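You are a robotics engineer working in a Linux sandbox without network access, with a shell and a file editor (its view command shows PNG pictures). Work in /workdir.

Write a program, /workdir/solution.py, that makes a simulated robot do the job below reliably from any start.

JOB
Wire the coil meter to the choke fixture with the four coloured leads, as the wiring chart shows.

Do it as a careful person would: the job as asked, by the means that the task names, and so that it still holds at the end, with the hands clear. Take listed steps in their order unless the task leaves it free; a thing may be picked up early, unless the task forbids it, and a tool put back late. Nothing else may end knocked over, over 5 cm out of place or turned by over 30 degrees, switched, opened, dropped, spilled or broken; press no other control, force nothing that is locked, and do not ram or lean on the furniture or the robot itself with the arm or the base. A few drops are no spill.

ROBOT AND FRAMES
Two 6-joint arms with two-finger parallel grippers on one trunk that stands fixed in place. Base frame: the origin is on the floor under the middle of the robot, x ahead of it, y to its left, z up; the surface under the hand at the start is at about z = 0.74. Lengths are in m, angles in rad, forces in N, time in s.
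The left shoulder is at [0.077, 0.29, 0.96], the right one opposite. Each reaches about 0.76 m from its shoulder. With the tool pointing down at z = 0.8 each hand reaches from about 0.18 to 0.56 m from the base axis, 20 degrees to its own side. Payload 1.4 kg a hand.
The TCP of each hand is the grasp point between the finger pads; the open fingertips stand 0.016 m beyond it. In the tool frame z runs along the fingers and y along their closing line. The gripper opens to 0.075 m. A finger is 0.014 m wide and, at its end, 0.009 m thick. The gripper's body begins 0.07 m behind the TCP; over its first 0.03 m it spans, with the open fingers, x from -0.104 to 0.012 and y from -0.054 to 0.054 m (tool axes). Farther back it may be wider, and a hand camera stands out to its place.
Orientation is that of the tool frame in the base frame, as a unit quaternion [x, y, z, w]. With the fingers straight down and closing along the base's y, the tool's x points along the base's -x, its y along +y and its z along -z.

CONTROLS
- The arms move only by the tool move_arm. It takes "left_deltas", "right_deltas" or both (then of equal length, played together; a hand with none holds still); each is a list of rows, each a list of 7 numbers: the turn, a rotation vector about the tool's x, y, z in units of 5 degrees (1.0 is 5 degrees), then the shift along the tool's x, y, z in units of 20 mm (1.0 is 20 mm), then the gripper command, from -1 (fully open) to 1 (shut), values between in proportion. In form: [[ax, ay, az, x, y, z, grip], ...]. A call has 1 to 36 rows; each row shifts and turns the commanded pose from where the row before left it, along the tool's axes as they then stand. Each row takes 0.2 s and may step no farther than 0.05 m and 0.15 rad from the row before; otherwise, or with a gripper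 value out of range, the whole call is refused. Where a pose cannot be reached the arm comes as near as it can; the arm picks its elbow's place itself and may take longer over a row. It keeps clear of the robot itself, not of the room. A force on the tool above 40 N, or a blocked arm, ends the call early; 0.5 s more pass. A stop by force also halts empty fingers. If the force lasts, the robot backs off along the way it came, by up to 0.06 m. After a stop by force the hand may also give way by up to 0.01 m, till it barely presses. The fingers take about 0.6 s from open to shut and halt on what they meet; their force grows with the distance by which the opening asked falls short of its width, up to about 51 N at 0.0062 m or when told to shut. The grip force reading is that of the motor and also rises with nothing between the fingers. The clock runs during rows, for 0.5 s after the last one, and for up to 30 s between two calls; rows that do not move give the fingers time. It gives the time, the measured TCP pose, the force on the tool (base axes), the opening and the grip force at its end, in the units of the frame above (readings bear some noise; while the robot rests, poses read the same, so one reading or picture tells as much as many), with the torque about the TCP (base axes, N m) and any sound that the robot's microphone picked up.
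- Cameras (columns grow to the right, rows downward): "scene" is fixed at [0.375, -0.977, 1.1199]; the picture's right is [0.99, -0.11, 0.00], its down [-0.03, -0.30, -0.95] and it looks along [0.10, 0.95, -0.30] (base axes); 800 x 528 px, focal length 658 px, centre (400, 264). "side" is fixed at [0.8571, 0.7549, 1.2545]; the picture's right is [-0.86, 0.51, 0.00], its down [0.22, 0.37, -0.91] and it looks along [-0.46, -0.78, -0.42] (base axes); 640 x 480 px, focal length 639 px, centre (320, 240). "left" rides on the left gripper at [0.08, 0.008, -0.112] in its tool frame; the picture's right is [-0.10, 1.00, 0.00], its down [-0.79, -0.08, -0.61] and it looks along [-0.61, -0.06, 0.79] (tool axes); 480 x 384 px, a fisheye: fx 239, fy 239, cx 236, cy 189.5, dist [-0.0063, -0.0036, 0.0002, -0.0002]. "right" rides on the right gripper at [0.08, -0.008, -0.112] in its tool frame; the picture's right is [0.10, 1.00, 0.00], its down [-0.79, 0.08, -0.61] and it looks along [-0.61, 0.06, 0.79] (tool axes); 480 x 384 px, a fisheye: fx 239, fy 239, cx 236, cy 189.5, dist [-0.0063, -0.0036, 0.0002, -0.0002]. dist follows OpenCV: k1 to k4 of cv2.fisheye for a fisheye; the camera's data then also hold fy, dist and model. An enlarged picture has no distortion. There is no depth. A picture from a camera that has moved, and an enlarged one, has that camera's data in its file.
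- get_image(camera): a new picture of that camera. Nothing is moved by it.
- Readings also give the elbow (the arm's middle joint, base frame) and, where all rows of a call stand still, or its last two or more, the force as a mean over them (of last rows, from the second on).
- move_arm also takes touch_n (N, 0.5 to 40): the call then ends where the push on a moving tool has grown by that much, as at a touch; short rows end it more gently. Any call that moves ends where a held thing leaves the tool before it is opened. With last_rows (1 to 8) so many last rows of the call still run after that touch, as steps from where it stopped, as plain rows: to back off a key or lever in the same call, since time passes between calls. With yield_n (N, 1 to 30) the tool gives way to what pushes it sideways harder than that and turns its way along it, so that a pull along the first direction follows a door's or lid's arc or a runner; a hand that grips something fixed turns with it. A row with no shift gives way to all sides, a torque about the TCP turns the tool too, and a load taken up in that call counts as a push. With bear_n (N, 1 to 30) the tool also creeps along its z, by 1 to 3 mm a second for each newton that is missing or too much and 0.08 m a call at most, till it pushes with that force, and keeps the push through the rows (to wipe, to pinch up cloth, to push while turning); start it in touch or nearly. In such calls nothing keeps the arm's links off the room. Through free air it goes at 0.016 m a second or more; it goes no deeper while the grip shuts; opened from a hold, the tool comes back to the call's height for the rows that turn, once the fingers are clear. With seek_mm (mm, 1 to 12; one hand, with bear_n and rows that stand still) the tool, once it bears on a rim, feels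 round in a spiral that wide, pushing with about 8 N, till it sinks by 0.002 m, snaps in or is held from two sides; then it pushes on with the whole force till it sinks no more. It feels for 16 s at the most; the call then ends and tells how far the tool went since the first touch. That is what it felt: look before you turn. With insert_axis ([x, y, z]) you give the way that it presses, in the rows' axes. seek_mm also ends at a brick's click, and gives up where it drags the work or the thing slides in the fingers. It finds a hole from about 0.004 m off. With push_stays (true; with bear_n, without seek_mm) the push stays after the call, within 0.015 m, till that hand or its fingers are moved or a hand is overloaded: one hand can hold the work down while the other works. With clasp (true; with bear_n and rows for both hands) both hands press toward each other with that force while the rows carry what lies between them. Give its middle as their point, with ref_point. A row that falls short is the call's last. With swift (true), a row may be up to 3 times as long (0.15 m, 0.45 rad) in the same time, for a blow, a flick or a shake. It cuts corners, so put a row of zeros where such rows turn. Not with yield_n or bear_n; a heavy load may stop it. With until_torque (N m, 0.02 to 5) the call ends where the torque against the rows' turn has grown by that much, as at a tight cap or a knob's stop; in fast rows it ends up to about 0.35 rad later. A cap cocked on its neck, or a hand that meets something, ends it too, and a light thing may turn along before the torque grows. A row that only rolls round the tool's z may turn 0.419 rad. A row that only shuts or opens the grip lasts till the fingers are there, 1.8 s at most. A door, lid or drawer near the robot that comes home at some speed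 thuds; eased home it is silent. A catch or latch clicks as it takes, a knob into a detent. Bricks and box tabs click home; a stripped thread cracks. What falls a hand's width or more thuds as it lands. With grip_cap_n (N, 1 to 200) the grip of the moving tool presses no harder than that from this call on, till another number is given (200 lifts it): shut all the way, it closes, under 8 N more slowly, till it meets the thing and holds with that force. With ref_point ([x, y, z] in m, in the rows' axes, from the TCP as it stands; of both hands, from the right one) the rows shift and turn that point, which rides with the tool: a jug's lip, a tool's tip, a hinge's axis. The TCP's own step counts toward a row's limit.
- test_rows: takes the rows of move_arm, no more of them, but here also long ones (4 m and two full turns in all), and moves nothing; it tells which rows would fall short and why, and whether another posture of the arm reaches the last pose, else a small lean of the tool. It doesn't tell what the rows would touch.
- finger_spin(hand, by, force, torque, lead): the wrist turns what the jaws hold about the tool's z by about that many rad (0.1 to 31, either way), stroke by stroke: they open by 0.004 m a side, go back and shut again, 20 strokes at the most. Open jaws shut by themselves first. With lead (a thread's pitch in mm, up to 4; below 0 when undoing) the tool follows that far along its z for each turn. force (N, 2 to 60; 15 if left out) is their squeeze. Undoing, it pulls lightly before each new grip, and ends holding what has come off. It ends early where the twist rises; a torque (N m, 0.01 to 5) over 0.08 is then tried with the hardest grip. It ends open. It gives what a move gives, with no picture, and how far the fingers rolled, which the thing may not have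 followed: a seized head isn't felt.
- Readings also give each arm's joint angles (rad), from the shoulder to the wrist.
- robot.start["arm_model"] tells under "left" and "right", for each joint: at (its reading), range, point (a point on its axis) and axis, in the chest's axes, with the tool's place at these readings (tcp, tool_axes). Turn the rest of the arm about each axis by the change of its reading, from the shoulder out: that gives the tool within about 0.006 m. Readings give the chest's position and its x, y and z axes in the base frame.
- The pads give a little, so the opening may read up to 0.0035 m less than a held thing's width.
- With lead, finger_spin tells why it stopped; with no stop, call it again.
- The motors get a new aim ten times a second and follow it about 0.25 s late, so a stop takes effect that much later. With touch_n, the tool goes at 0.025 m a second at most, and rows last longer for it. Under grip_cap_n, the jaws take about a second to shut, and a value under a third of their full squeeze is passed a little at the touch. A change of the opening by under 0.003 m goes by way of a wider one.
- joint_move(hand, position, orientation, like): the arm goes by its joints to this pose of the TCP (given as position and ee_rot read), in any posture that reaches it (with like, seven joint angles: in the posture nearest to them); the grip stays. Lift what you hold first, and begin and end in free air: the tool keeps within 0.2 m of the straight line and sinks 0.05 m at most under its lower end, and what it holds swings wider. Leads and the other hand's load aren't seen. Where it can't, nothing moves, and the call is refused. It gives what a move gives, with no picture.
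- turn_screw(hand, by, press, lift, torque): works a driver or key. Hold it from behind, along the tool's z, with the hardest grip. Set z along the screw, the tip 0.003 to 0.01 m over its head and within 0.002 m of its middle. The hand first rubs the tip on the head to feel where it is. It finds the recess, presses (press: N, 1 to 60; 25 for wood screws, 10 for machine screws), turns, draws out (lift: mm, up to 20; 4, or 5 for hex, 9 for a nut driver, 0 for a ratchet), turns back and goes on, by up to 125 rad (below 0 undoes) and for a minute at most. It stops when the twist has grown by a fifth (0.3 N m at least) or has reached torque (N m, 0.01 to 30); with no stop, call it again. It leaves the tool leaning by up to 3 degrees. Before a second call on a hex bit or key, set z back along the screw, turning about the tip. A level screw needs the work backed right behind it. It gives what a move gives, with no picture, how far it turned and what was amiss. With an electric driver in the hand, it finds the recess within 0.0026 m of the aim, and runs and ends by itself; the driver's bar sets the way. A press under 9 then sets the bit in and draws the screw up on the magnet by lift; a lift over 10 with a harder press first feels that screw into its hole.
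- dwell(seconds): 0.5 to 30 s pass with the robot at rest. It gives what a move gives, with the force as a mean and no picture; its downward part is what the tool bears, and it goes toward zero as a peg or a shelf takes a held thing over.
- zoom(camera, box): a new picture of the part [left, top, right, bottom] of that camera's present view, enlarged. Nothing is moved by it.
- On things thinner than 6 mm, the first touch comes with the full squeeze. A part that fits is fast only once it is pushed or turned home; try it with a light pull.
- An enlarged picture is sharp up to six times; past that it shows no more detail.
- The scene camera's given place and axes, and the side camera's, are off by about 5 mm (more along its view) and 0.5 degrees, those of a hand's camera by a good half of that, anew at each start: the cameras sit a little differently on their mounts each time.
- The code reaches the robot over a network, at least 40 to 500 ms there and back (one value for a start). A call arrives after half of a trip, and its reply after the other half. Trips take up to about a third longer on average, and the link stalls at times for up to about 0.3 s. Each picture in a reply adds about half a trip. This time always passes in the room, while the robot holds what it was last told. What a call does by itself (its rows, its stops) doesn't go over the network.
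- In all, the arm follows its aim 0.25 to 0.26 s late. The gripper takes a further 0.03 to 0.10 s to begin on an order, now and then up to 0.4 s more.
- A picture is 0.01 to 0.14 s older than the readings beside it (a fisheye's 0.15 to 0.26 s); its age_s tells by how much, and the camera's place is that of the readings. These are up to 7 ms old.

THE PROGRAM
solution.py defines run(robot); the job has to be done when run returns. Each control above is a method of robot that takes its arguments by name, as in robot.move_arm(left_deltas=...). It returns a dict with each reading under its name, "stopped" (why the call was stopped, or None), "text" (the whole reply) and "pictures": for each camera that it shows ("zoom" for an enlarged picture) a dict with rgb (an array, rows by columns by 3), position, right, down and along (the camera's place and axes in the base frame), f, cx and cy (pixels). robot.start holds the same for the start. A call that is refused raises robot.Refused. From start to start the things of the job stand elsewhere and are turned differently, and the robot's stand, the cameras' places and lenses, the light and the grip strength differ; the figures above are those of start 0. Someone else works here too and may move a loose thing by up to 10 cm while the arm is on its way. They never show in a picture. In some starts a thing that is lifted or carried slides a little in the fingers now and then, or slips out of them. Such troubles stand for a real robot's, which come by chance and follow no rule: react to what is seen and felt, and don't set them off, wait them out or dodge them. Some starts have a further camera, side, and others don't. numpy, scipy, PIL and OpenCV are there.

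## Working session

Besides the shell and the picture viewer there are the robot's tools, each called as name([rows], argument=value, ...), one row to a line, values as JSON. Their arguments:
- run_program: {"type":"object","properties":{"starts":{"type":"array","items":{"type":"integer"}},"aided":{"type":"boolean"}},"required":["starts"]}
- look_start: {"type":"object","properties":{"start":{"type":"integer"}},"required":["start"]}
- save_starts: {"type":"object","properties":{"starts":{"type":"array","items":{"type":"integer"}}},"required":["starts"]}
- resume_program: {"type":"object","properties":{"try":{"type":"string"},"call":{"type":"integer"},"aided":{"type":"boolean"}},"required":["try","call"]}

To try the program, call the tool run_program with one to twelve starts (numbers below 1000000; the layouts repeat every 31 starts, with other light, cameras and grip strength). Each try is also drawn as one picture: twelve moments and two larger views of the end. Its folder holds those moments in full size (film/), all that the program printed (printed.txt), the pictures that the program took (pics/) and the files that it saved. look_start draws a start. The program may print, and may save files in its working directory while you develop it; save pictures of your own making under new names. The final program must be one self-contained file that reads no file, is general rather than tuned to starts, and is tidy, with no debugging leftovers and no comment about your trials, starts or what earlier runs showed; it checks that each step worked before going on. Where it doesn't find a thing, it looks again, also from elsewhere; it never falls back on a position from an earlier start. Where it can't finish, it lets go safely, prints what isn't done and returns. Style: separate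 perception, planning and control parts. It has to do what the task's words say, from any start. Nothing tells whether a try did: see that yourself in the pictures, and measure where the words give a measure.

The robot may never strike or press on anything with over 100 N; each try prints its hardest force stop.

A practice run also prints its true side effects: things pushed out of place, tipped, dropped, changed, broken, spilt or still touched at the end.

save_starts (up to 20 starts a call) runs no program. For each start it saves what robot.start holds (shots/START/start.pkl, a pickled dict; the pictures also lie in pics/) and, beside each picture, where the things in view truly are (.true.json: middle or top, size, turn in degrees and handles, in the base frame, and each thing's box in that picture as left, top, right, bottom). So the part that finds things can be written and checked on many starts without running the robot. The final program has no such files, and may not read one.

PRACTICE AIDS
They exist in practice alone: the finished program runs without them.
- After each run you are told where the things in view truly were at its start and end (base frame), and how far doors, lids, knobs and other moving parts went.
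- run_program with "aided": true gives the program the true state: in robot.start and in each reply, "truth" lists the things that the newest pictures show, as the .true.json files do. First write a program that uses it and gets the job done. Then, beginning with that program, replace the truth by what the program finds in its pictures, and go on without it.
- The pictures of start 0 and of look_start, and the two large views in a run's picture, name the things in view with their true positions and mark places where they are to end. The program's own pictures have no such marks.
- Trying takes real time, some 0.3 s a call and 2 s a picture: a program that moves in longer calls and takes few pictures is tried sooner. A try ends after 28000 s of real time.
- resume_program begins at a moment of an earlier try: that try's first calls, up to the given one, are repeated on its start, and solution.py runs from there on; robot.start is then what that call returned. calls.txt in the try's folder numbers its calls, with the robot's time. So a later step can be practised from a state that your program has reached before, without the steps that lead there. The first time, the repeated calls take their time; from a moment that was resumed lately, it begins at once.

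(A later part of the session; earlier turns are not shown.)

```bash
cd /workdir; ls src tmp | head -100; wc -l src/*; cat src/p55_grips.py
```

```text
src:
p00_head.py
p05_chain.py
p10_view.py
p20_panels.py
p30_plugs.py
p40_chart.py
p45_estimate.py
p50_room.py
p55_grips.py
p60_hand.py
p70_cell.py
p75_handling.py
p80_job.py
p90_dev.py

tmp:
__pycache__
a.png
b.png
base.py
build.py
cam.py
dr.py
dr.sh
e.py
e1.py
e10.py
e11.py
e12.py
e13.py
e14.py
e2.py
e3.py
e4.py
e40.py
e41.py
e42.py
e43.py
e44.py
e45.py
e46.py
e47.py
e48.py
e49.py
e5.py
e6.py
e60.py
e7.py
e8.py
e9.py
ed.py
exp1.py
exp2.py
exp9.py
f11.png
f23.png
final_v13.py
kin.py
land.py
lg.sh
lib.py
lint.py
m.py
mont.py
mv.py
off.pkl
picks.py
plans.py
show.py
src_v1
src_v10
src_v11
src_v11b
src_v12
src_v12b
src_v13
src_v2
src_v3
src_v4
src_v5
src_v6
src_v7
src_v8
src_v9
st.py
steady.py
strain.py
t1.py
t10.py
t11.py
t12.py
t13.py
t14.py
t15.py
t16.py
t17.py
t18.py
t2.py
t20.py
    97 src/p00_head.py
    63 src/p05_chain.py
   152 src/p10_view.py
   251 src/p20_panels.py
   307 src/p30_plugs.py
    82 src/p40_chart.py
    68 src/p45_estimate.py
   180 src/p50_room.py
   339 src/p55_grips.py
   255 src/p60_hand.py
   339 src/p70_cell.py
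   387 src/p75_handling.py
   235 src/p80_job.py
   125 src/p90_dev.py
  2880 total


# ======================================================================
# Planning: taking, turning over and plugging in
# ======================================================================
# A lying plug is best taken with the fingers leaning towards its pin, so that a turn of the wrist
# stands it upright. One that is held more squarely is swivelled upright in a light grip, with its
# tip in the socket. It is pushed in until it stands by itself; a steeper grip then presses it home.

TIP_MARGIN = 0.0013
FIRST_STOP, SEATED_GAP, LEANING_GAP, LEAN_PER_GAP = 0.004, 0.0018, 0.0064, 35.0
LEAD_REACH = 0.57
STAND_FORCE, HOME_FORCE, UNPLUG_FORCE, STEADYING_FORCE, MOST_PULL = 5.5, 18.0, 11.0, 8.0, 16.0
SWIVEL_SQUEEZE, FULL_SQUEEZE = 4, 200
BOX_FRICTION = 14.0
PASSING_OPENING = 0.026
JOINT_STIFFNESS = np.array([80.0, 80.0, 80.0, 10.0, 10.0, 10.0])

# aside is how far the middle of the fingers is beside the plug, to take in a second one.
Grip = namedtuple("Grip", "tilt reversed aside", defaults=(False, 0.0))
PLUGGING_GRIP, SQUARE_GRIP = Grip(np.radians(-32)), Grip(0.0)
DIRECT_GRIPS = [PLUGGING_GRIP, Grip(np.radians(-12)), SQUARE_GRIP]
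MOVING_GRIPS = [Grip(np.radians(tilt), reverse) for reverse in (False, True)
                for tilt in (0, 12, -12, 24, 34)]

# The bench's front edge, and how far to its sides plugs may be laid: to within a margin of the edges.
Bench = namedtuple("Bench", "front right left")
SIDE_MARGIN = 0.08

# What bears on where a loose plug is laid: its socket, the socket that has the lead's other end
# (or None), the points of its cable, the poses that have not helped so far, and the bench.
Errand = namedtuple("Errand", "socket mate cable used bench")

# An arm takes a tracked plug with a grip. If spot is given it lays the plug there, and either
# swivels it to the square grip (regrip) or leaves it to be taken anew. With a length it takes
# the cable instead, that far behind the plug.
Pick = namedtuple("Pick", "arm track grip spot regrip length", defaults=(0.0,))


def grip_pose(plug, grip, lift=0.0):
    """The tool's pose on a lying plug, with the fingertips by lift above what it lies on."""
    axes = tool_axes(heading(plug.R[:, 2]) + (0 if grip.reversed else np.pi), grip.tilt)
    height = lift + TIP_MARGIN + FINGER_HALF * abs(np.sin(grip.tilt))
    return Pose(plug.apply([height - PLUG_RADIUS, grip.aside, 0]) - FINGERTIP * axes[:, 2], axes)


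def held_pose(grip):
    """Where a plug sits in the hand with a grip."""
    plug = lying_plug(np.zeros(3), 0)
    return grip_pose(plug, grip).inverse() @ plug


def slant(held):
    """How far a held plug is from the angle that it has in the plugging grip."""
    return np.arctan2(held.R[0, 2], held.R[2, 2]) - np.pi / 2 - PLUGGING_GRIP.tilt


def straightened(held):
    """A held plug swivelled so as to have no slant, unless the wrist can make up for it."""
    turn = slant(held) if slant(held) > 0.05 else 0
    return held.turned(rotation([0, -turn, 0]), held.apply([0, 0, -0.7 * FINGER_HALF]))


def plugging_pose(socket, azimuth, held, height):
    """The tool's pose, turned as for plugging in, that has a held plug's tip this high over a socket."""
    tool = upright_plug(socket, azimuth, 0) @ straightened(held).inverse()
    return tool.shifted(socket + height * UP - tip_of(tool @ held))


def loaded(arm, q, point, force):
    """How much farther the soft joints have to be sent to push with a force at a point."""
    return arm.chain.jacobian(q, point)[:3].T @ force / JOINT_STIFFNESS


def can_press(arm, room, tool, point, force, direction=-UP, opening=PASSING_OPENING):
    """Whether the arm reaches a pose, and the farther pose that makes it push, with room to spare."""
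    if not arm.reaches(tool) or room.clearance(tool, opening) < 0.002:
        return False
    q = arm.chain.angles(tool)
    farther = arm.chain.pose(q + loaded(arm, q, point, force * direction))
    return arm.reaches(farther, 0.02) and room.clearance(farther, 0.013, [Room.TRUNK]) > 0.008


def homing_pose(arm, room, socket, azimuth):
    """The steepest grip on a standing plug that can press it home."""
    for tilt in np.radians([20, 26, 32, 38, 44]):
        axes = tool_axes(azimuth, tilt)
        tool = Pose(socket + (FIRST_STOP + PLUG_HALF - 0.001) * UP - FINGERTIP * axes[:, 2], axes)
        if can_press(arm, room, tool, socket, HOME_FORCE):
            return tool
    return None


def can_plug(arm, room, socket, azimuth, held):
    """Whether an arm can set a held plug on a socket from this direction, and push it in."""
    stages = (held, -0.003), (straightened(held), FIRST_STOP - PIN_LENGTH)
    return (all(can_press(arm, room, plugging_pose(socket, azimuth, *stage), socket, STAND_FORCE) for stage in stages)
            and arm.reaches(plugging_pose(socket, azimuth, held, 0.03)))


def plugging_azimuth(arm, room, box, socket, held):
    """The direction from which an arm best brings a held plug to a socket; None if it cannot."""
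    square, outward = heading(box.R[:, 0]), arm.outward(socket)
    azimuths = sorted(square + np.radians(np.arange(-50, 51, 5)),
                      key=lambda a: (a - square) ** 2 + 0.6 * (a - outward) ** 2)
    return next((azimuth for azimuth in azimuths if can_plug(arm, room, socket, azimuth, held)
                 and homing_pose(arm, room, socket, azimuth)), None)


def can_take(arm, room, plug, grip, slack=0.0):
    """Whether an arm can set its fingers round a plug; slack is room to spare."""
    tool, more = grip_pose(plug, grip, 0.008), 2 * abs(grip.aside)
    others = [block for block in room.lying if all(
        np.linalg.norm(block.pose.p - plug.apply([0, y, 0])) > 0.01 + more for y in (0, 2 * grip.aside))]
    return (all(arm.reaches(tool.shifted(up * UP), 0.03 + 5 * slack) for up in (-0.008, 0.02))
            and room.clearance(tool, 0.024 + more, [room.TRUNK, room.back, *room.boxes, *room.standing])
            > 0.003 + slack
            and (not others or room.clearance(grip_pose(plug, grip), 0.018 + more, others) > 0.5 * slack))


def taking_pose(arm, room, track, grip, slack, most_skew=0.3):
    """A plug's pose, turned as little as lets an arm take it (the fingers square it up); or None."""
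    skews = sorted(0.07 * np.arange(-7, 8), key=abs)
    poses = (lying_plug(track.pose.p, heading(track.pose.R[:, 2]) + skew)
             for skew in skews if abs(skew) <= most_skew)
    return next((plug for plug in poses if can_take(arm, room, plug, grip, slack)), None)


def in_the_open(arms, room, track):
    """Whether a plug lies on the bench where some arm could take it, but for other plugs."""
    room = copy.copy(room)
    room.lying = []
    return track.pose.p[2] < BENCH + 0.02 and any(
        taking_pose(arm, room, track, grip, 0.003) for grip in [*MOVING_GRIPS, PLUGGING_GRIP] for arm in arms)


def laying_spots(room, errand, plug, margin=0.03):
    """Free places on the bench for a plug: those clear of cables first, and the nearest first.

    The cable is springy, so the plug should keep its heading or else point away from it.
    """
    def turns_from(direction):
        return np.arccos(np.clip(np.sum(pins * unit(direction * [1, 1, 0]), axis=1), -1, 1))

    bench = errand.bench
    others = [block for block in room.lying if np.linalg.norm(block.pose.p - plug.p) > 0.01]
    x, y, turn = (v.ravel() for v in np.meshgrid(np.arange(bench.front + 0.01 + margin, 0.48, 0.015),
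                                                 np.arange(bench.right, bench.left, 0.03),
                                                 np.radians(np.arange(-75, 76, 15))))
    places = np.column_stack([x, y, np.full(len(x), BENCH + PLUG_RADIUS)])
    pins = -np.column_stack([np.cos(turn), np.sin(turn), 0 * turn])
    free = np.all([room.distances(places + along * pins, others + room.boxes) > margin
                   for along in (0.025, -0.015)], axis=0)
    if errand.mate is not None:
        free &= np.linalg.norm(places - errand.mate, axis=1) < 0.36
    for used in errand.used:
        free &= (np.linalg.norm(places - used.p, axis=1) > 0.055) | (turns_from(used.R[:, 2]) > 0.6)
    cable = np.vstack([plug.apply([0, 0, -0.1]), errand.cable[np.linalg.norm(errand.cable - plug.p, axis=1) < 0.2]])
    costs = (np.linalg.norm(places - plug.p, axis=1) + 0.4 * np.linalg.norm(places - errand.socket, axis=1)
             + 0.05 * np.abs(turn) + 0.07 * turns_from(plug.R[:, 2]) + 0.06 * turns_from(places - cable.mean(axis=0)))
    crossed = []
    for k in np.flatnonzero(free)[np.argsort(costs[free])]:
        spot = lying_plug(places[k], np.pi + turn[k])
        if room.cables_at(spot, 0.035, 0.04, 0.025):
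            crossed.append(spot)
        else:
            yield spot
    yield from crossed


def possible_picks(arms, room, box, errand, tracks):
    """Ways to get one of some plugs ready for a socket on a box, the most direct first."""
    @functools.cache
    def pluggers(grip):
        return [arm for arm in arms if plugging_azimuth(arm, room, box, errand.socket, held_pose(grip)) is not None]

    tracks = sorted(tracks, key=lambda track: np.linalg.norm(track.pose.p - errand.socket))
    for grip, track in itertools.product(DIRECT_GRIPS, tracks):
        for arm in pluggers(grip):
            plug = taking_pose(arm, room, track, grip, 0.003)
            if plug and (grip is SQUARE_GRIP or not room.cables_at(plug, 0.012, 0.03, 0.018)):
                yield Pick(arm, track, grip, None, False)
    last = SQUARE_GRIP if pluggers(SQUARE_GRIP) else PLUGGING_GRIP
    for regrip, track in itertools.product((True, False) if last is SQUARE_GRIP else (False,), tracks):
        holds = [(arm, grip) for grip in MOVING_GRIPS for arm in (pluggers(last) if regrip else arms)
                 if not (regrip and (grip.reversed or grip.tilt <= 0)) and taking_pose(arm, room, track, grip, 0.002)]
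        for spot in laying_spots(room, errand, levelled(track.pose)):
            if not holds:
                break
            takers = [arm for arm in pluggers(last) if can_take(arm, room, spot, last, 0.006 if regrip else 0.02)]
            for arm, grip in list(holds):
                if (arm in takers if regrip else takers) and can_take(arm, room, spot, grip, 0.005):
                    holds.remove((arm, grip))
                    yield Pick(arm, track, grip, spot, regrip)


def run_in(arm, room, tool, direction):
    """Poses by which a hand sinks to a pose along a direction, so that a cable trails behind."""
    for run in (0.09, 0.06, 0.03, 0):
        way = [tool.shifted(up * UP - share * run * direction)
               for share, up in ((1, 0.045), (0.5, 0.018), (0, 0.008))]
        if all(arm.reaches(pose, 0.02) and room.clearance(pose, 0.013) > 0.008 for pose in way[:2]):
            break
    return way


def steadying_pose(arm, room, box, other):
    """A pose with the shut fingertips on a box's front, far to this arm's side and clear of the other hand."""
    for aside, tilt, share in itertools.product((0.085, 0.054, 0.018), np.radians([25, 35, 45]), (1, 0.6)):
        point = box.apply([0.8 * LABEL_X, arm.sign * aside, 0])
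        axes = tool_axes(share * arm.outward(point), tilt)
        tool = Pose(point + FINGER_HALF * np.sin(tilt) * UP - FINGERTIP * axes[:, 2], axes)
        apart = min(hands_apart(tool.shifted(up * UP), other) for up in (0, 0.08))
        if apart > 0.045 and can_press(arm, room, tool.shifted(0.005 * UP), point, STEADYING_FORCE):
            return tool
    return None


def side_spot(arm, room, errand, grip):
    """A spot well beside the boxes, on an arm's side, at which to lay a whole lead out; or None."""
    edge = max(arm.sign * block.pose.p[1] for block in room.boxes) + BOX_HALF
    aim = lying_plug([errand.bench.front + 0.1, arm.sign * (edge + 0.25), BENCH], np.pi)
    spots = laying_spots(room, errand._replace(socket=aim.p, cable=np.zeros((0, 3)), used=[]), aim)
    return next((spot for spot in itertools.islice(spots, 1500)
                 if all(can_take(arm, room, spot, each, 0.01) for each in (grip, SQUARE_GRIP))), None)


def hoisting_picks(arms, room, errand, tracks):
    """Ways to take a lead by one of some plugs in order to hoist it."""
    grips = sorted(MOVING_GRIPS, key=lambda grip: (grip.reversed, abs(grip.tilt - 0.33)))
    for arm, track, grip in itertools.product(arms, tracks, grips):
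        spot = taking_pose(arm, room, track, grip, 0.003) and side_spot(arm, room, errand, grip)
        if spot:
            yield Pick(arm, track, grip, spot, False)


def hoisting_pose(arm, place):
    """A pose at a place, or as near as the arm gets, with the wrist rolled so that a pull cannot swivel the plug."""
    roll = rotation(arm.sign * min(5 * (place[2] - BENCH - 0.14), 1.5) * UP)
    outward = arm.outward(place)
    poses = (Pose(place - short * bearing(outward), tool_axes(outward, tilt) @ roll)
             for short in np.arange(0, 0.2, 0.03) for tilt in np.arange(0.4, 2.15, 0.1))
    return next(filter(arm.reaches, poses), None)


def pulling_point(arm, box, anchor):
    """Where to raise a caught lead: near a box's corner well outside it, so that the lead slips off and cannot jam."""
    corner, outside = (on_bench(box.apply([BOX_FRONT, arm.sign * (BOX_HALF + out), 0])) for out in (0, 0.09))
    return outside if np.linalg.norm(anchor - corner) < 0.045 else anchor


def hoisting_path(arm, start, anchor, mate, landing, onward):
    """Joint angles that raise a lead over the anchor, where it leaves a box, and lay it out again.

    Pulled straight up, the lead takes the box's weight off itself and does not drag it along.
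    It is then drawn on, clear of the other leads, and paid out in a loop from the landing.
    """
    offset, side = (anchor - start.p) * [1, 1, 0], onward[-1].p[1]
    places = [anchor - 0.025 * unit(offset) + rise * UP for rise in (0.14, 0.25, 0.35, 0.45, 0.6)]
    places += [np.array([landing[0], side + 0.03 * arm.sign, BENCH + 0.78]), landing + 0.58 * UP,
               np.array([landing[0] + 0.27, side, BENCH + 0.3])]
    poses = [hoisting_pose(arm, place) for place in places if mate is None or np.linalg.norm(place - mate) < 0.47]
    poses = [start, start.shifted(0.3 * offset + 0.07 * UP), *filter(None, poses), *onward]
    return [q for a, b in itertools.pairwise(poses) for q in arm.line(a, b)]


def lookout(arm, spot, grip):
    """A pose over a spot from which the camera of the hand that holds the plug sees the bench's edges."""
    poses = [grip_pose(spot, grip._replace(tilt=tilt), 0.12) for tilt in (-0.15, 0, 0.15, 0.3)]
    return next(filter(arm.reaches, poses), poses[-1])


def way_in(bench, cable):
    """The way in from those of the bench's edges that a cable reaches; zero if there are none."""
    x, y, _ = cable.T
    beyond = [x < bench.front + 0.01, y < bench.right - 0.9 * SIDE_MARGIN, y > bench.left + 0.9 * SIDE_MARGIN]
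    return (np.sum(beyond, axis=1) > 4) @ np.array([[0.05, 0, 0], [0, 0.04, 0], [0, -0.04, 0]])


def spreading_picks(arms, room, tracks):
    """Ways to take a plug together with another that lies too close beside it."""
    for track, other in itertools.product(tracks, room.lying):
        _, aside, along = levelled(track.pose).local(other.pose.p)
        if 0.007 < abs(aside) < 0.026 and abs(along) < 0.025:
            for tilt, arm in itertools.product(np.radians([0, 12, -12, 24, 34]), arms):
                if taking_pose(arm, room, track, Grip(tilt, False, aside / 2), 0.002):
                    yield Pick(arm, track, Grip(tilt, False, aside / 2), None, False)


def dragging_picks(arms, room, errand, holds):
    """Ways to take a lead by its cable and lay its plug in the open."""
    for (hold, length), arm, grip in itertools.product(holds, arms, MOVING_GRIPS):
        if can_take(arm, room, hold, grip, 0.004) and not room.cables_at(hold, 0.015, 0.015, 0.018):
            places = (spot.shifted(-length * spot.R[:, 2])
                      for spot in itertools.islice(laying_spots(room, errand, hold, 0.06), 600))
            place = next((place for place in places if can_take(arm, room, place, grip, 0.01)), None)
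            if place:
                yield Pick(arm, expected(hold, [0] * 3, [0, 0]), grip, place, False, length)


def squared(held):
    """A plug's pose in the hand once the closing fingers have squared it up between them."""
    pin = unit(held.R[:, 2] * [1, 0, 1])
    return Pose(held.p * [1, 0, 1], turn_onto(held.R[:, 2], pin) @ held.R)


def box_middle(box):
    return box.apply([(BOX_FRONT + BOX_BACK) / 2, 0, 0])


def misplacement(box, home):
    """How far a box is from where it stood, as a share of what is allowed."""
    return np.hypot(np.linalg.norm(box_middle(box) - box_middle(home)) / 0.05, box.gap(home)[1] / np.radians(30))


def box_pushes(box, home):
    """Pushes on a box's sides that bring it nearer home, the best first: point, direction and length."""
    middle, spread, pushes = box_middle(box), 0.075, []
    for side, share, length in itertools.product(np.arange(4) * np.pi / 2, np.linspace(-0.8, 0.8, 5), (0.015, 0.03)):
        out = bearing(side)
        lever = box.R @ ((out + share * np.cross(UP, out)) * [(BOX_BACK - BOX_FRONT) / 2, BOX_HALF, 0])
        direction = -box.R @ out
        moment = np.cross(lever, direction) / spread
        shift = length / (1 + moment @ moment)
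        moved = box.turned(rotation(shift * moment / spread), middle).shifted(shift * direction)
        pushes.append((misplacement(moved, home), on_bench(middle + lever), direction, length))
    return [push[1:] for push in sorted(pushes, key=lambda push: push[0]) if push[0] < misplacement(box, home) - 0.08]


def pushing_pose(arm, room, point, direction):
    """A pose with the shut fingertips, and nothing else, just before a point low on a box's side; or None."""
    for swing, tilt, lean in itertools.product((0, 0.6, -0.6, 1.2, -1.2), (0.15, 0.45, 0.75), (0.3, 0.55)):
        axes = rotation(lean * np.cross(direction, UP)) @ tool_axes(arm.outward(point) + swing, tilt)
        tool = Pose(point + 0.018 * UP - 0.018 * direction - FINGERTIP * axes[:, 2], axes)
        if (all(can_press(arm, room, tool.shifted(up * UP), point, BOX_FRICTION, direction, 0) for up in (0, 0.05))
                and room.clearance(tool.shifted(-0.01 * UP), 0, room.boxes) > 0.007
                and room.clearance(tool.shifted(0.018 * direction), 0, room.standing) > 0.005):
            return tool
    return None
```

```bash
cd /workdir; cat src/p75_handling.py
```

```text
# ======================================================================
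# Control: taking and laying down
# ======================================================================

class Handling:
    """One hand's work with the loose plugs of one lead."""

    def __init__(self, cell, hand, colour, held=None):
        self.cell, self.hand, self.colour, self.held = cell, hand, colour, held

    def take(self, track, grip):
        """Grip a lying plug; False if that failed."""
        cell, hand = self.cell, self.hand
        cell.forget(self.colour, track)
        room, more = cell.room(self.colour), 2 * abs(grip.aside)
        plug = taking_pose(hand, room, track, grip, 0.001) or levelled(track.pose)
        hand.opening = more + next((
            opening for opening in (0.03, 0.024)
            if opening + more <= hand.WIDE
            and room.clearance(grip_pose(plug, grip), opening + more, room.lying + room.boxes) > 0.003), 0.019)
        cell.travel(hand, grip_pose(plug, grip, 0.04))
        return self.close_on(widened(track, [0.001, 0.005, 0.005], [0.12, 0.05]), grip)

    def close_on(self, track, grip):
        """Set the open fingers down round a plug, guided by the camera, and shut them."""
        hand, room, resting = self.hand, self.cell.room(self.colour), False
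        for step in range(7):
            view = hand.look(track.pose.p, 0.075)
            seen = sight_plug(view, self.colour, track, hand.fingers)
            plug = seen and taking_pose(hand, room, seen, grip, -0.002, 0.5)
            if plug is None:
                break
            track, pose, goal = seen, hand.pose, grip_pose(plug, grip)
            while not (step or grip.aside) and hand.opening > 0.02 and leads_beside(view, plug, hand.opening):
                hand.opening -= 0.0055
            play = hand.opening / 2 - PLUG_RADIUS - abs(grip.aside)
            above, aside, along = np.abs(plug.local(pose.p) - plug.local(goal.p))
            askew = pose.gap(goal)[1]
            note("take", resting, along * 1e3, aside * 1e3, above * 1e3, askew * 57.3, plug.p, angle_between(plug.R[:, 2], track.pose.R[:, 2]) * 57.3, truth(self.colour))  # DEV
            astride = resting and aside < play + 0.001
            if astride and aside < 0.003 and along < 0.003 + 0.001 * step and askew < 0.3:
                opening = hand.opening
                hand.ease(0)
                if hand.holds_plug and (grip.aside or hand.width < 2.1 * PLUG_RADIUS):
                    self.held = squared(pose.inverse() @ levelled(track.pose))
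                    return True
                hand.set_opening(max(opening, PASSING_OPENING))
                break
            if astride:
                hand.glide(goal.shifted(0.003 * UP))
            if astride or (not resting and aside < 0.7 * play and askew < 0.1 and above < 0.025):
                resting = hand.touch_down(goal)
                rise = hand.pose.p[2] - goal.p[2]
                if rise > 0.008:
                    break
                track, resting = track._replace(pose=track.pose.shifted(resting * rise * UP)), True
            else:
                resting = False
                if not hand.glide(goal.shifted(0.016 * UP)):
                    break
            track = widened(track, [0.0003, 0.002, 0.003], [0.08, 0.05])
        self.cell.remember(self.colour, [track])
        hand.glide(hand.pose.shifted(0.03 * UP))
        return False

    def take_cable(self, hold, grip):
        """Grip the cable where it lies on the bench; False if that failed."""
        hand = self.hand
        hand.opening = 0.018
        self.cell.travel(hand, grip_pose(hold, grip, 0.04))
        for _ in range(2):
            hold = cable_at(hand.look(hold.p, 0.09), self.colour, hold)
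            if hold is None or not hand.glide(grip_pose(hold, grip, 0.016)):
                return False
        hand.touch_down(grip_pose(hold, grip))
        hand.ease(0)
        note("CABLE", hold.p, hand.pose.p, hand.width * 1e3)  # DEV
        if hand.width < 0.0007:
            self.let_go()
        return hand.opening == 0

    def drag(self, place, grip, length):
        """Lift the held cable until its plug hangs, and lay it down backwards so that the plug trails."""
        tool = grip_pose(place, grip, 0.004)
        self.cell.carry(self.hand, tool.shifted(length * (UP + 0.6 * place.R[:, 2])), tool, height=length + 0.03)
        self.let_go(length)

    def lay_out(self, anchor, mate, landing, spot, grip, held_back=None):
        """Raise the held lead and let it down again, with its plug over a spot; False if that failed."""
        hand = self.hand
        onward = run_in(hand, self.cell.room(), grip_pose(spot, grip), spot.R[:, 2])
        return hand.carry(hoisting_path(hand, hand.pose, anchor, mate, landing, onward), held_back, 0.06)

    def keep_on_bench(self, landing, spot, grip):
        """Look at a lead just laid out, and lay it out farther in while it hangs over an edge of the bench."""
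        cell, hand = self.cell, self.hand
        for _ in range(2):
            hand.glide(lookout(hand, spot, grip))
            view = hand.look()
            cable = cable_points(view, self.colour)
            inward = way_in(cell.bench, cable[np.linalg.norm(cable - spot.p, axis=1) < 0.35])
            note("EDGE", self.colour, inward, landing, len(cell.plugs_in(view, self.colour)), truth(self.colour))  # DEV
            if not inward.any() or cell.plugs_in(view, self.colour):
                break
            landing = landing + inward
            if not self.lay_out(landing, None, landing, spot, grip):
                break
        hand.carry(hand.line(hand.pose, grip_pose(spot, grip, 0.008)))

    def step_aside(self, kind):
        """Move the held plug towards this hand's side until the other hand has room to hold a box down."""
        hand, room, box = self.hand, self.cell.room(), self.cell.estimate.box(kind)
        for _ in range(4):
            step = hand.pose.shifted([0, 0.025 * hand.sign, 0.012])
            if steadying_pose(hand.partner, room, box, hand.pose) or room.clearance(step, hand.width) < 0.003:
                break
            note("ASIDE", hand.side, step.p)  # DEV
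            if not hand.carry(hand.line(hand.pose, step)):
                break

    def hoist(self, anchor, mate, spot, grip):
        """Draw the held lead out from under or beside a box, and lay its plug on a spot.

        The other hand holds the far side of the box down, and feels if the box comes along;
        without that, a caught lead is not pulled at all, since it could tip the box over.
        A pull from beyond the lead's length means that it has hooked into another lead.
        """
        cell, hand = self.cell, self.hand
        helper, kind, caught = hand.partner, cell.box_near(anchor), self.colour in cell.caught
        if caught:
            self.step_aside(kind)
            anchor = pulling_point(hand, cell.estimate.box(kind), anchor)
            note("PULLAT", anchor)  # DEV
        rest = cell.hold_down(helper, kind)
        cell.disturbed.setdefault(kind, cell.estimate.box(kind))

        def held_back():
            helper.read(hand.reply)
            note("HELPER", rest is not None and (helper.pose.p - rest) * 1e3, helper.force)  # DEV
            box_held = rest is not None and np.linalg.norm(helper.pose.p - rest) < 0.025
            hooked = np.linalg.norm(anchor - hand.pose.p) > LEAD_REACH and hand.strain > 2 * hand.SNAG_STRAIN
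            return hooked or hand.force @ unit(anchor - hand.pose.p) > (1 if box_held else 0.4) * MOST_PULL

        landing = np.array([cell.bench.front + 0.1, spot.p[1] - 0.06 * hand.sign, BENCH])
        freed = (hand.holds_plug and (rest is not None or not caught)
                 and self.lay_out(anchor, mate, landing, spot, grip, held_back))
        helper.glide(helper.pose.shifted(0.04 * UP))
        helper.opening = helper.WIDE
        if freed and mate is None:
            self.keep_on_bench(landing, spot, grip)
        if freed:
            hand.touch_down(grip_pose(spot, grip))
        self.let_go()
        cell.estimate.loosen()
        cell.locate_box(kind, [hand])
        return freed

    def spread(self):
        """Push apart two plugs that are held side by side on the bench."""
        hand, down = self.hand, self.hand.pose
        hand.set_opening(hand.width + 0.007)
        hand.glide(down.shifted(0.02 * UP), pace=0.3)
        hand.set_opening(0)
        hand.touch_down(down.shifted(0.004 * UP))
        hand.set_opening(0.04)

    def set_down(self, spot, grip):
        """Bring the held plug down on a spot, still holding it; False if it did not get there."""
        cell, hand = self.cell, self.hand
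        tool = grip_pose(spot, grip)
        if not hand.holds_plug or not cell.carry(hand, *run_in(hand, cell.room(), tool, spot.R[:, 2])):
            return False
        hand.touch_down(tool)
        return hand.holds_plug

    def let_go(self, length=0.0):
        """Open the fingers and lift them off; the plug should be this far from them towards the robot."""
        hand = self.hand
        place = on_bench(hand.pose.p) - [0.7 * length, 0, 0]
        self.cell.remember(self.colour, [expected(lying_plug(place, np.pi), [0.01] * 3, [1, 1])])
        hand.ease(max(hand.width, PASSING_OPENING))
        hand.glide(hand.pose.shifted(0.03 * UP))

    def regrip(self, grip):
        """Change to the square grip on a plug just set down, swivelling it against the bench."""
        hand = self.hand
        plug = levelled(hand.pose @ held_pose(grip))
        hand.swivel([grip_pose(plug, Grip(tilt)) for tilt in np.linspace(grip.tilt, -0.08, 6)], plug.p, -3 * UP)
        self.held = held_pose(SQUARE_GRIP)
        note("REGRIP", hand.width * 1e3, hand.pose.p - grip_pose(plug, SQUARE_GRIP).p)  # DEV


# ======================================================================
# Control: plugging in
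# ======================================================================

class Plugging:
    """One hand's work at one socket, with the other hand's camera watching from the side."""

    def __init__(self, cell, hand, colour, kind):
        self.cell, self.hand, self.colour, self.kind = cell, hand, colour, kind
        self.watcher = hand.partner
        self.azimuth = self.held = self.socket = self.watching_poses = None

    def aim_for(self, held):
        """Choose the direction from which to plug in with this grip; False if there is none."""
        cell = self.cell
        self.held, self.socket = held, cell.socket(self.colour, self.kind)
        self.azimuth = plugging_azimuth(self.hand, cell.room(self.colour, self.kind),
                                        cell.estimate.box(self.kind), self.socket, held)
        return self.azimuth is not None

    def tool_over(self, height):
        return plugging_pose(self.socket, self.azimuth, self.held, height)

    def look(self, by_labels=False):
        """The hand's own close view of the socket, and the box in it (None if it is not there)."""
        cell, kind = self.cell, self.kind
        box = cell.estimate.box(kind)
        plate = cell.socket(self.colour, kind) + box.R @ [BOX_FRONT, 0, -kind.plate]
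        view, box = cell.view_of_box(self.hand, kind, 0.42 * (plate + self.hand.pose.p) + 0.16 * box.p,
                                     0.15, by_labels)
        if box is not None:
            self.socket = cell.socket(self.colour, kind, box)
        return view, box

    def watch(self):
        """The watching hand's close view of the socket, placed in the box's frame; or None."""
        view, box = self.cell.view_of_box(self.watcher, self.kind, self.socket + 0.015 * UP, 0.17, False)
        return box and view.placed(box.inverse() @ view.pose)

    def move_watcher(self):
        pose = next(self.watching_poses, None)
        note("watcher", pose and pose.p)  # DEV
        return pose is not None and self.cell.cross(self.watcher, pose)

    def measure_held(self, by_labels):
        """Find where the plug is in the hand, by both cameras; False if the socket is not seen.

        A plug that is held by the very fingertips need not be square between them.
        """
        hand, side_view = self.hand, self.watch()
        view, box = self.look(by_labels)
        if box is None:
            if by_labels or side_view is None:
                return False
            box, self.socket = self.cell.estimate.box(self.kind), self.cell.socket(self.colour, self.kind)
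        fingers = Fingers(Pose(np.zeros(3)), hand.width)
        track = side_view and sight_plug(side_view.placed(hand.pose.inverse() @ box @ side_view.pose), self.colour,
                                         expected(self.held, [0.004, 0.0006, 0.004], [0.015, 0.25]), fingers, 0.5)
        if track is None and self.move_watcher():
            return self.measure_held(False)
        track = track or expected(self.held, [0.0003, 0.0006, 0.003], [0.015, 0.01])
        if held_pose(PLUGGING_GRIP).local(track.pose.p)[0] < -0.003:
            track = widened(track, [0, 0.001, 0], [0.06, 0])
        track = sight_plug(view.placed(hand.mount), self.colour, track, fingers, 0.45) or track
        self.held = track.pose
        return True

    def straighten(self, tip):
        """Set the tip of a slanting plug into the socket, and swivel the plug upright about it."""
        hand, height = self.hand, tip[2] - self.socket[2]
        if height > -0.0015:
            hand.press(tip, [(height + 0.002, 0), (height + 0.003, 2.5)])
        self.held = straightened(self.held)
        hand.swivel([self.tool_over(-0.005)], self.socket, -3 * (UP + bearing(self.azimuth)))

    def push_in(self, tip):
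        """Push the plug down to the socket's first stop, gently until its tip has found the hole."""
        height = tip[2] - self.socket[2]
        depth = height + PIN_LENGTH - FIRST_STOP
        stages = [(height + 0.002, 0), (height + 0.005, 1.5), (depth, 3.5), (depth + 0.002, STAND_FORCE)]
        self.hand.press(tip, [stage for stage in stages if stage[0] > 0], depth)

    def stand(self):
        """Bring the held plug into the socket until it stands there; False if that failed."""
        hand, room = self.hand, self.cell.room(self.colour, self.kind)
        self.watching_poses = itertools.islice(self.watcher.watching_poses(room, self.socket, self.azimuth), 0, 9, 3)
        self.move_watcher()
        misses, pushed, tolerance, most_slant, enough = 0, False, 0.001, 0.13, 0.007
        for step in range(18):
            if not hand.holds_plug or not self.measure_held(step == 0):
                return False
            tip = tip_of(hand.pose @ self.held)
            height, miss = tip[2] - self.socket[2], np.linalg.norm((tip - self.socket)[:2])
            lean = angle_between((hand.pose @ straightened(self.held)).R[:, 2], -UP)
            entered = height < -0.003 or (height < -0.0015 and miss < 0.0015)
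            note("stand", self.colour, self.kind.name, "tip", (tip - self.socket) @ rotation(self.azimuth * UP) * 1e3, "lean", (hand.pose @ self.held).R[:, 2] @ rotation(self.azimuth * UP)[:, :2] * 57.3, "held", held_pose(PLUGGING_GRIP).local(self.held.p) * 1e3, slant(self.held) * 57.3, truth(self.colour))  # DEV
            if height < -enough:
                return True
            if pushed and entered:
                enough = max(enough - 0.001, 0.0045)
            if pushed and not entered:
                misses, pushed = misses + 1, False
                hand.glide(hand.pose.shifted(0.005 * UP))
                if misses == 3:
                    return False
            elif entered or (height < 0.006 and miss < tolerance and lean < 0.06):
                pushed = slant(self.held) < (0.05 if pushed else most_slant)
                if pushed:
                    self.push_in(tip)
                else:
                    self.straighten(tip)
                    most_slant += 0.03
            elif can_plug(hand, room, self.socket, self.azimuth, self.held) or self.aim_for(self.held):
                hand.settle(self.tool_over(0.012 if height > 0.025 else 0.003))
                tolerance = min(tolerance + 0.00015, 0.002)
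            else:
                return False
        return False

    def come_to(self):
        """Bring the open hand before the plug that stands in the socket; False if it cannot get there."""
        if not self.aim_for(held_pose(PLUGGING_GRIP)):
            return False
        self.hand.opening = PASSING_OPENING
        self.cell.travel(self.hand, self.tool_over(0.01).shifted(-0.03 * bearing(self.azimuth)))
        return self.look(by_labels=True)[1] is not None

    def draw_back(self):
        self.hand.glide(self.hand.pose.shifted(0.015 * UP - 0.035 * bearing(self.azimuth)))

    def pull_out(self):
        """Grip the plug in the socket and draw it out; False if the hand does not get it."""
        hand = self.hand
        for _ in range(3):
            hand.glide(self.tool_over(FIRST_STOP - PIN_LENGTH))
            self.look()
            if hand.pose.gap(self.tool_over(FIRST_STOP - PIN_LENGTH))[0] < 0.002:
                break
        hand.set_opening(0)
        level, out = hand.pose.p[2], False
        for force in UNPLUG_FORCE * np.array([1, 1.2, 1.4]):
            if hand.holds_plug and not out:
                hand.press(self.socket, [(-0.002, -0.5 * force), (-0.004, -force)], hand.pose.p[2] - level - 0.022)
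                out = hand.pose.p[2] > level + 0.013
                note("PULL", force, (hand.pose.p[2] - level) * 1e3, hand.force, hand.width)  # DEV
        if not (out and hand.holds_plug):
            hand.ease(PASSING_OPENING)
            self.draw_back()
            self.cell.inspect(self.kind)
            return False
        del self.cell.standing[self.colour, self.kind]
        hand.glide(hand.pose.shifted(0.03 * UP))
        return True

    def right(self, gap):
        """Turn the gripped plug upright: one that looks too high leans away, pushed over by its cable."""
        if gap > LEANING_GAP:
            lean = min((gap - FIRST_STOP) * LEAN_PER_GAP, 0.2)
            self.hand.glide(self.hand.pose.turned(rotation(lean * np.cross(bearing(self.azimuth), UP)),
                                                  self.socket - 0.5 * PIN_LENGTH * UP), pace=0.3)

    def press_home(self):
        """Grip the standing plug steeply and press it until it snaps in."""
        hand, room, free_sag = self.hand, self.cell.room(self.colour, self.kind), self.hand.sag
        forces = iter((HOME_FORCE, 1.3 * HOME_FORCE, 1.6 * HOME_FORCE))
        gap, moves = FIRST_STOP, 0
        grip = homing_pose(hand, room, self.socket, self.azimuth)
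        grip = grip and grip.shifted(-self.socket)
        while grip and moves < 10:
            goal = grip.shifted(self.socket)
            miss, slack = goal.local(hand.pose.p), 0.0006 * max(moves - 2, 0)
            note("home", self.colour, self.kind.name, gap * 1e3, miss * 1e3, truth(self.colour))  # DEV
            if moves == 0 or abs(miss[1]) > 0.0015 + slack or np.linalg.norm(miss) > 0.004 + slack:
                hand.glide(goal)
                moves += 1
            else:
                force = next(forces, None)
                if force is None:
                    break
                hand.set_opening(0)
                if hand.holds_plug:
                    hand.sag = free_sag
                    self.right(gap)
                    hand.press(self.socket, [(0.5 * gap, 0.5 * force), (gap, force)], gap)
                hand.set_opening(PASSING_OPENING)
            view, box = self.look()
            gap = box and standing_gap(view, self.colour, self.socket, hand.fingers)
            if gap is None or gap < SEATED_GAP:
                break
        hand.sag = free_sag
        self.draw_back()
        note("DONE", self.colour, self.kind.name, gap and gap * 1e3, truth(self.colour))  # DEV
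        self.cell.standing[self.colour, self.kind] = FIRST_STOP if gap is None else gap
```

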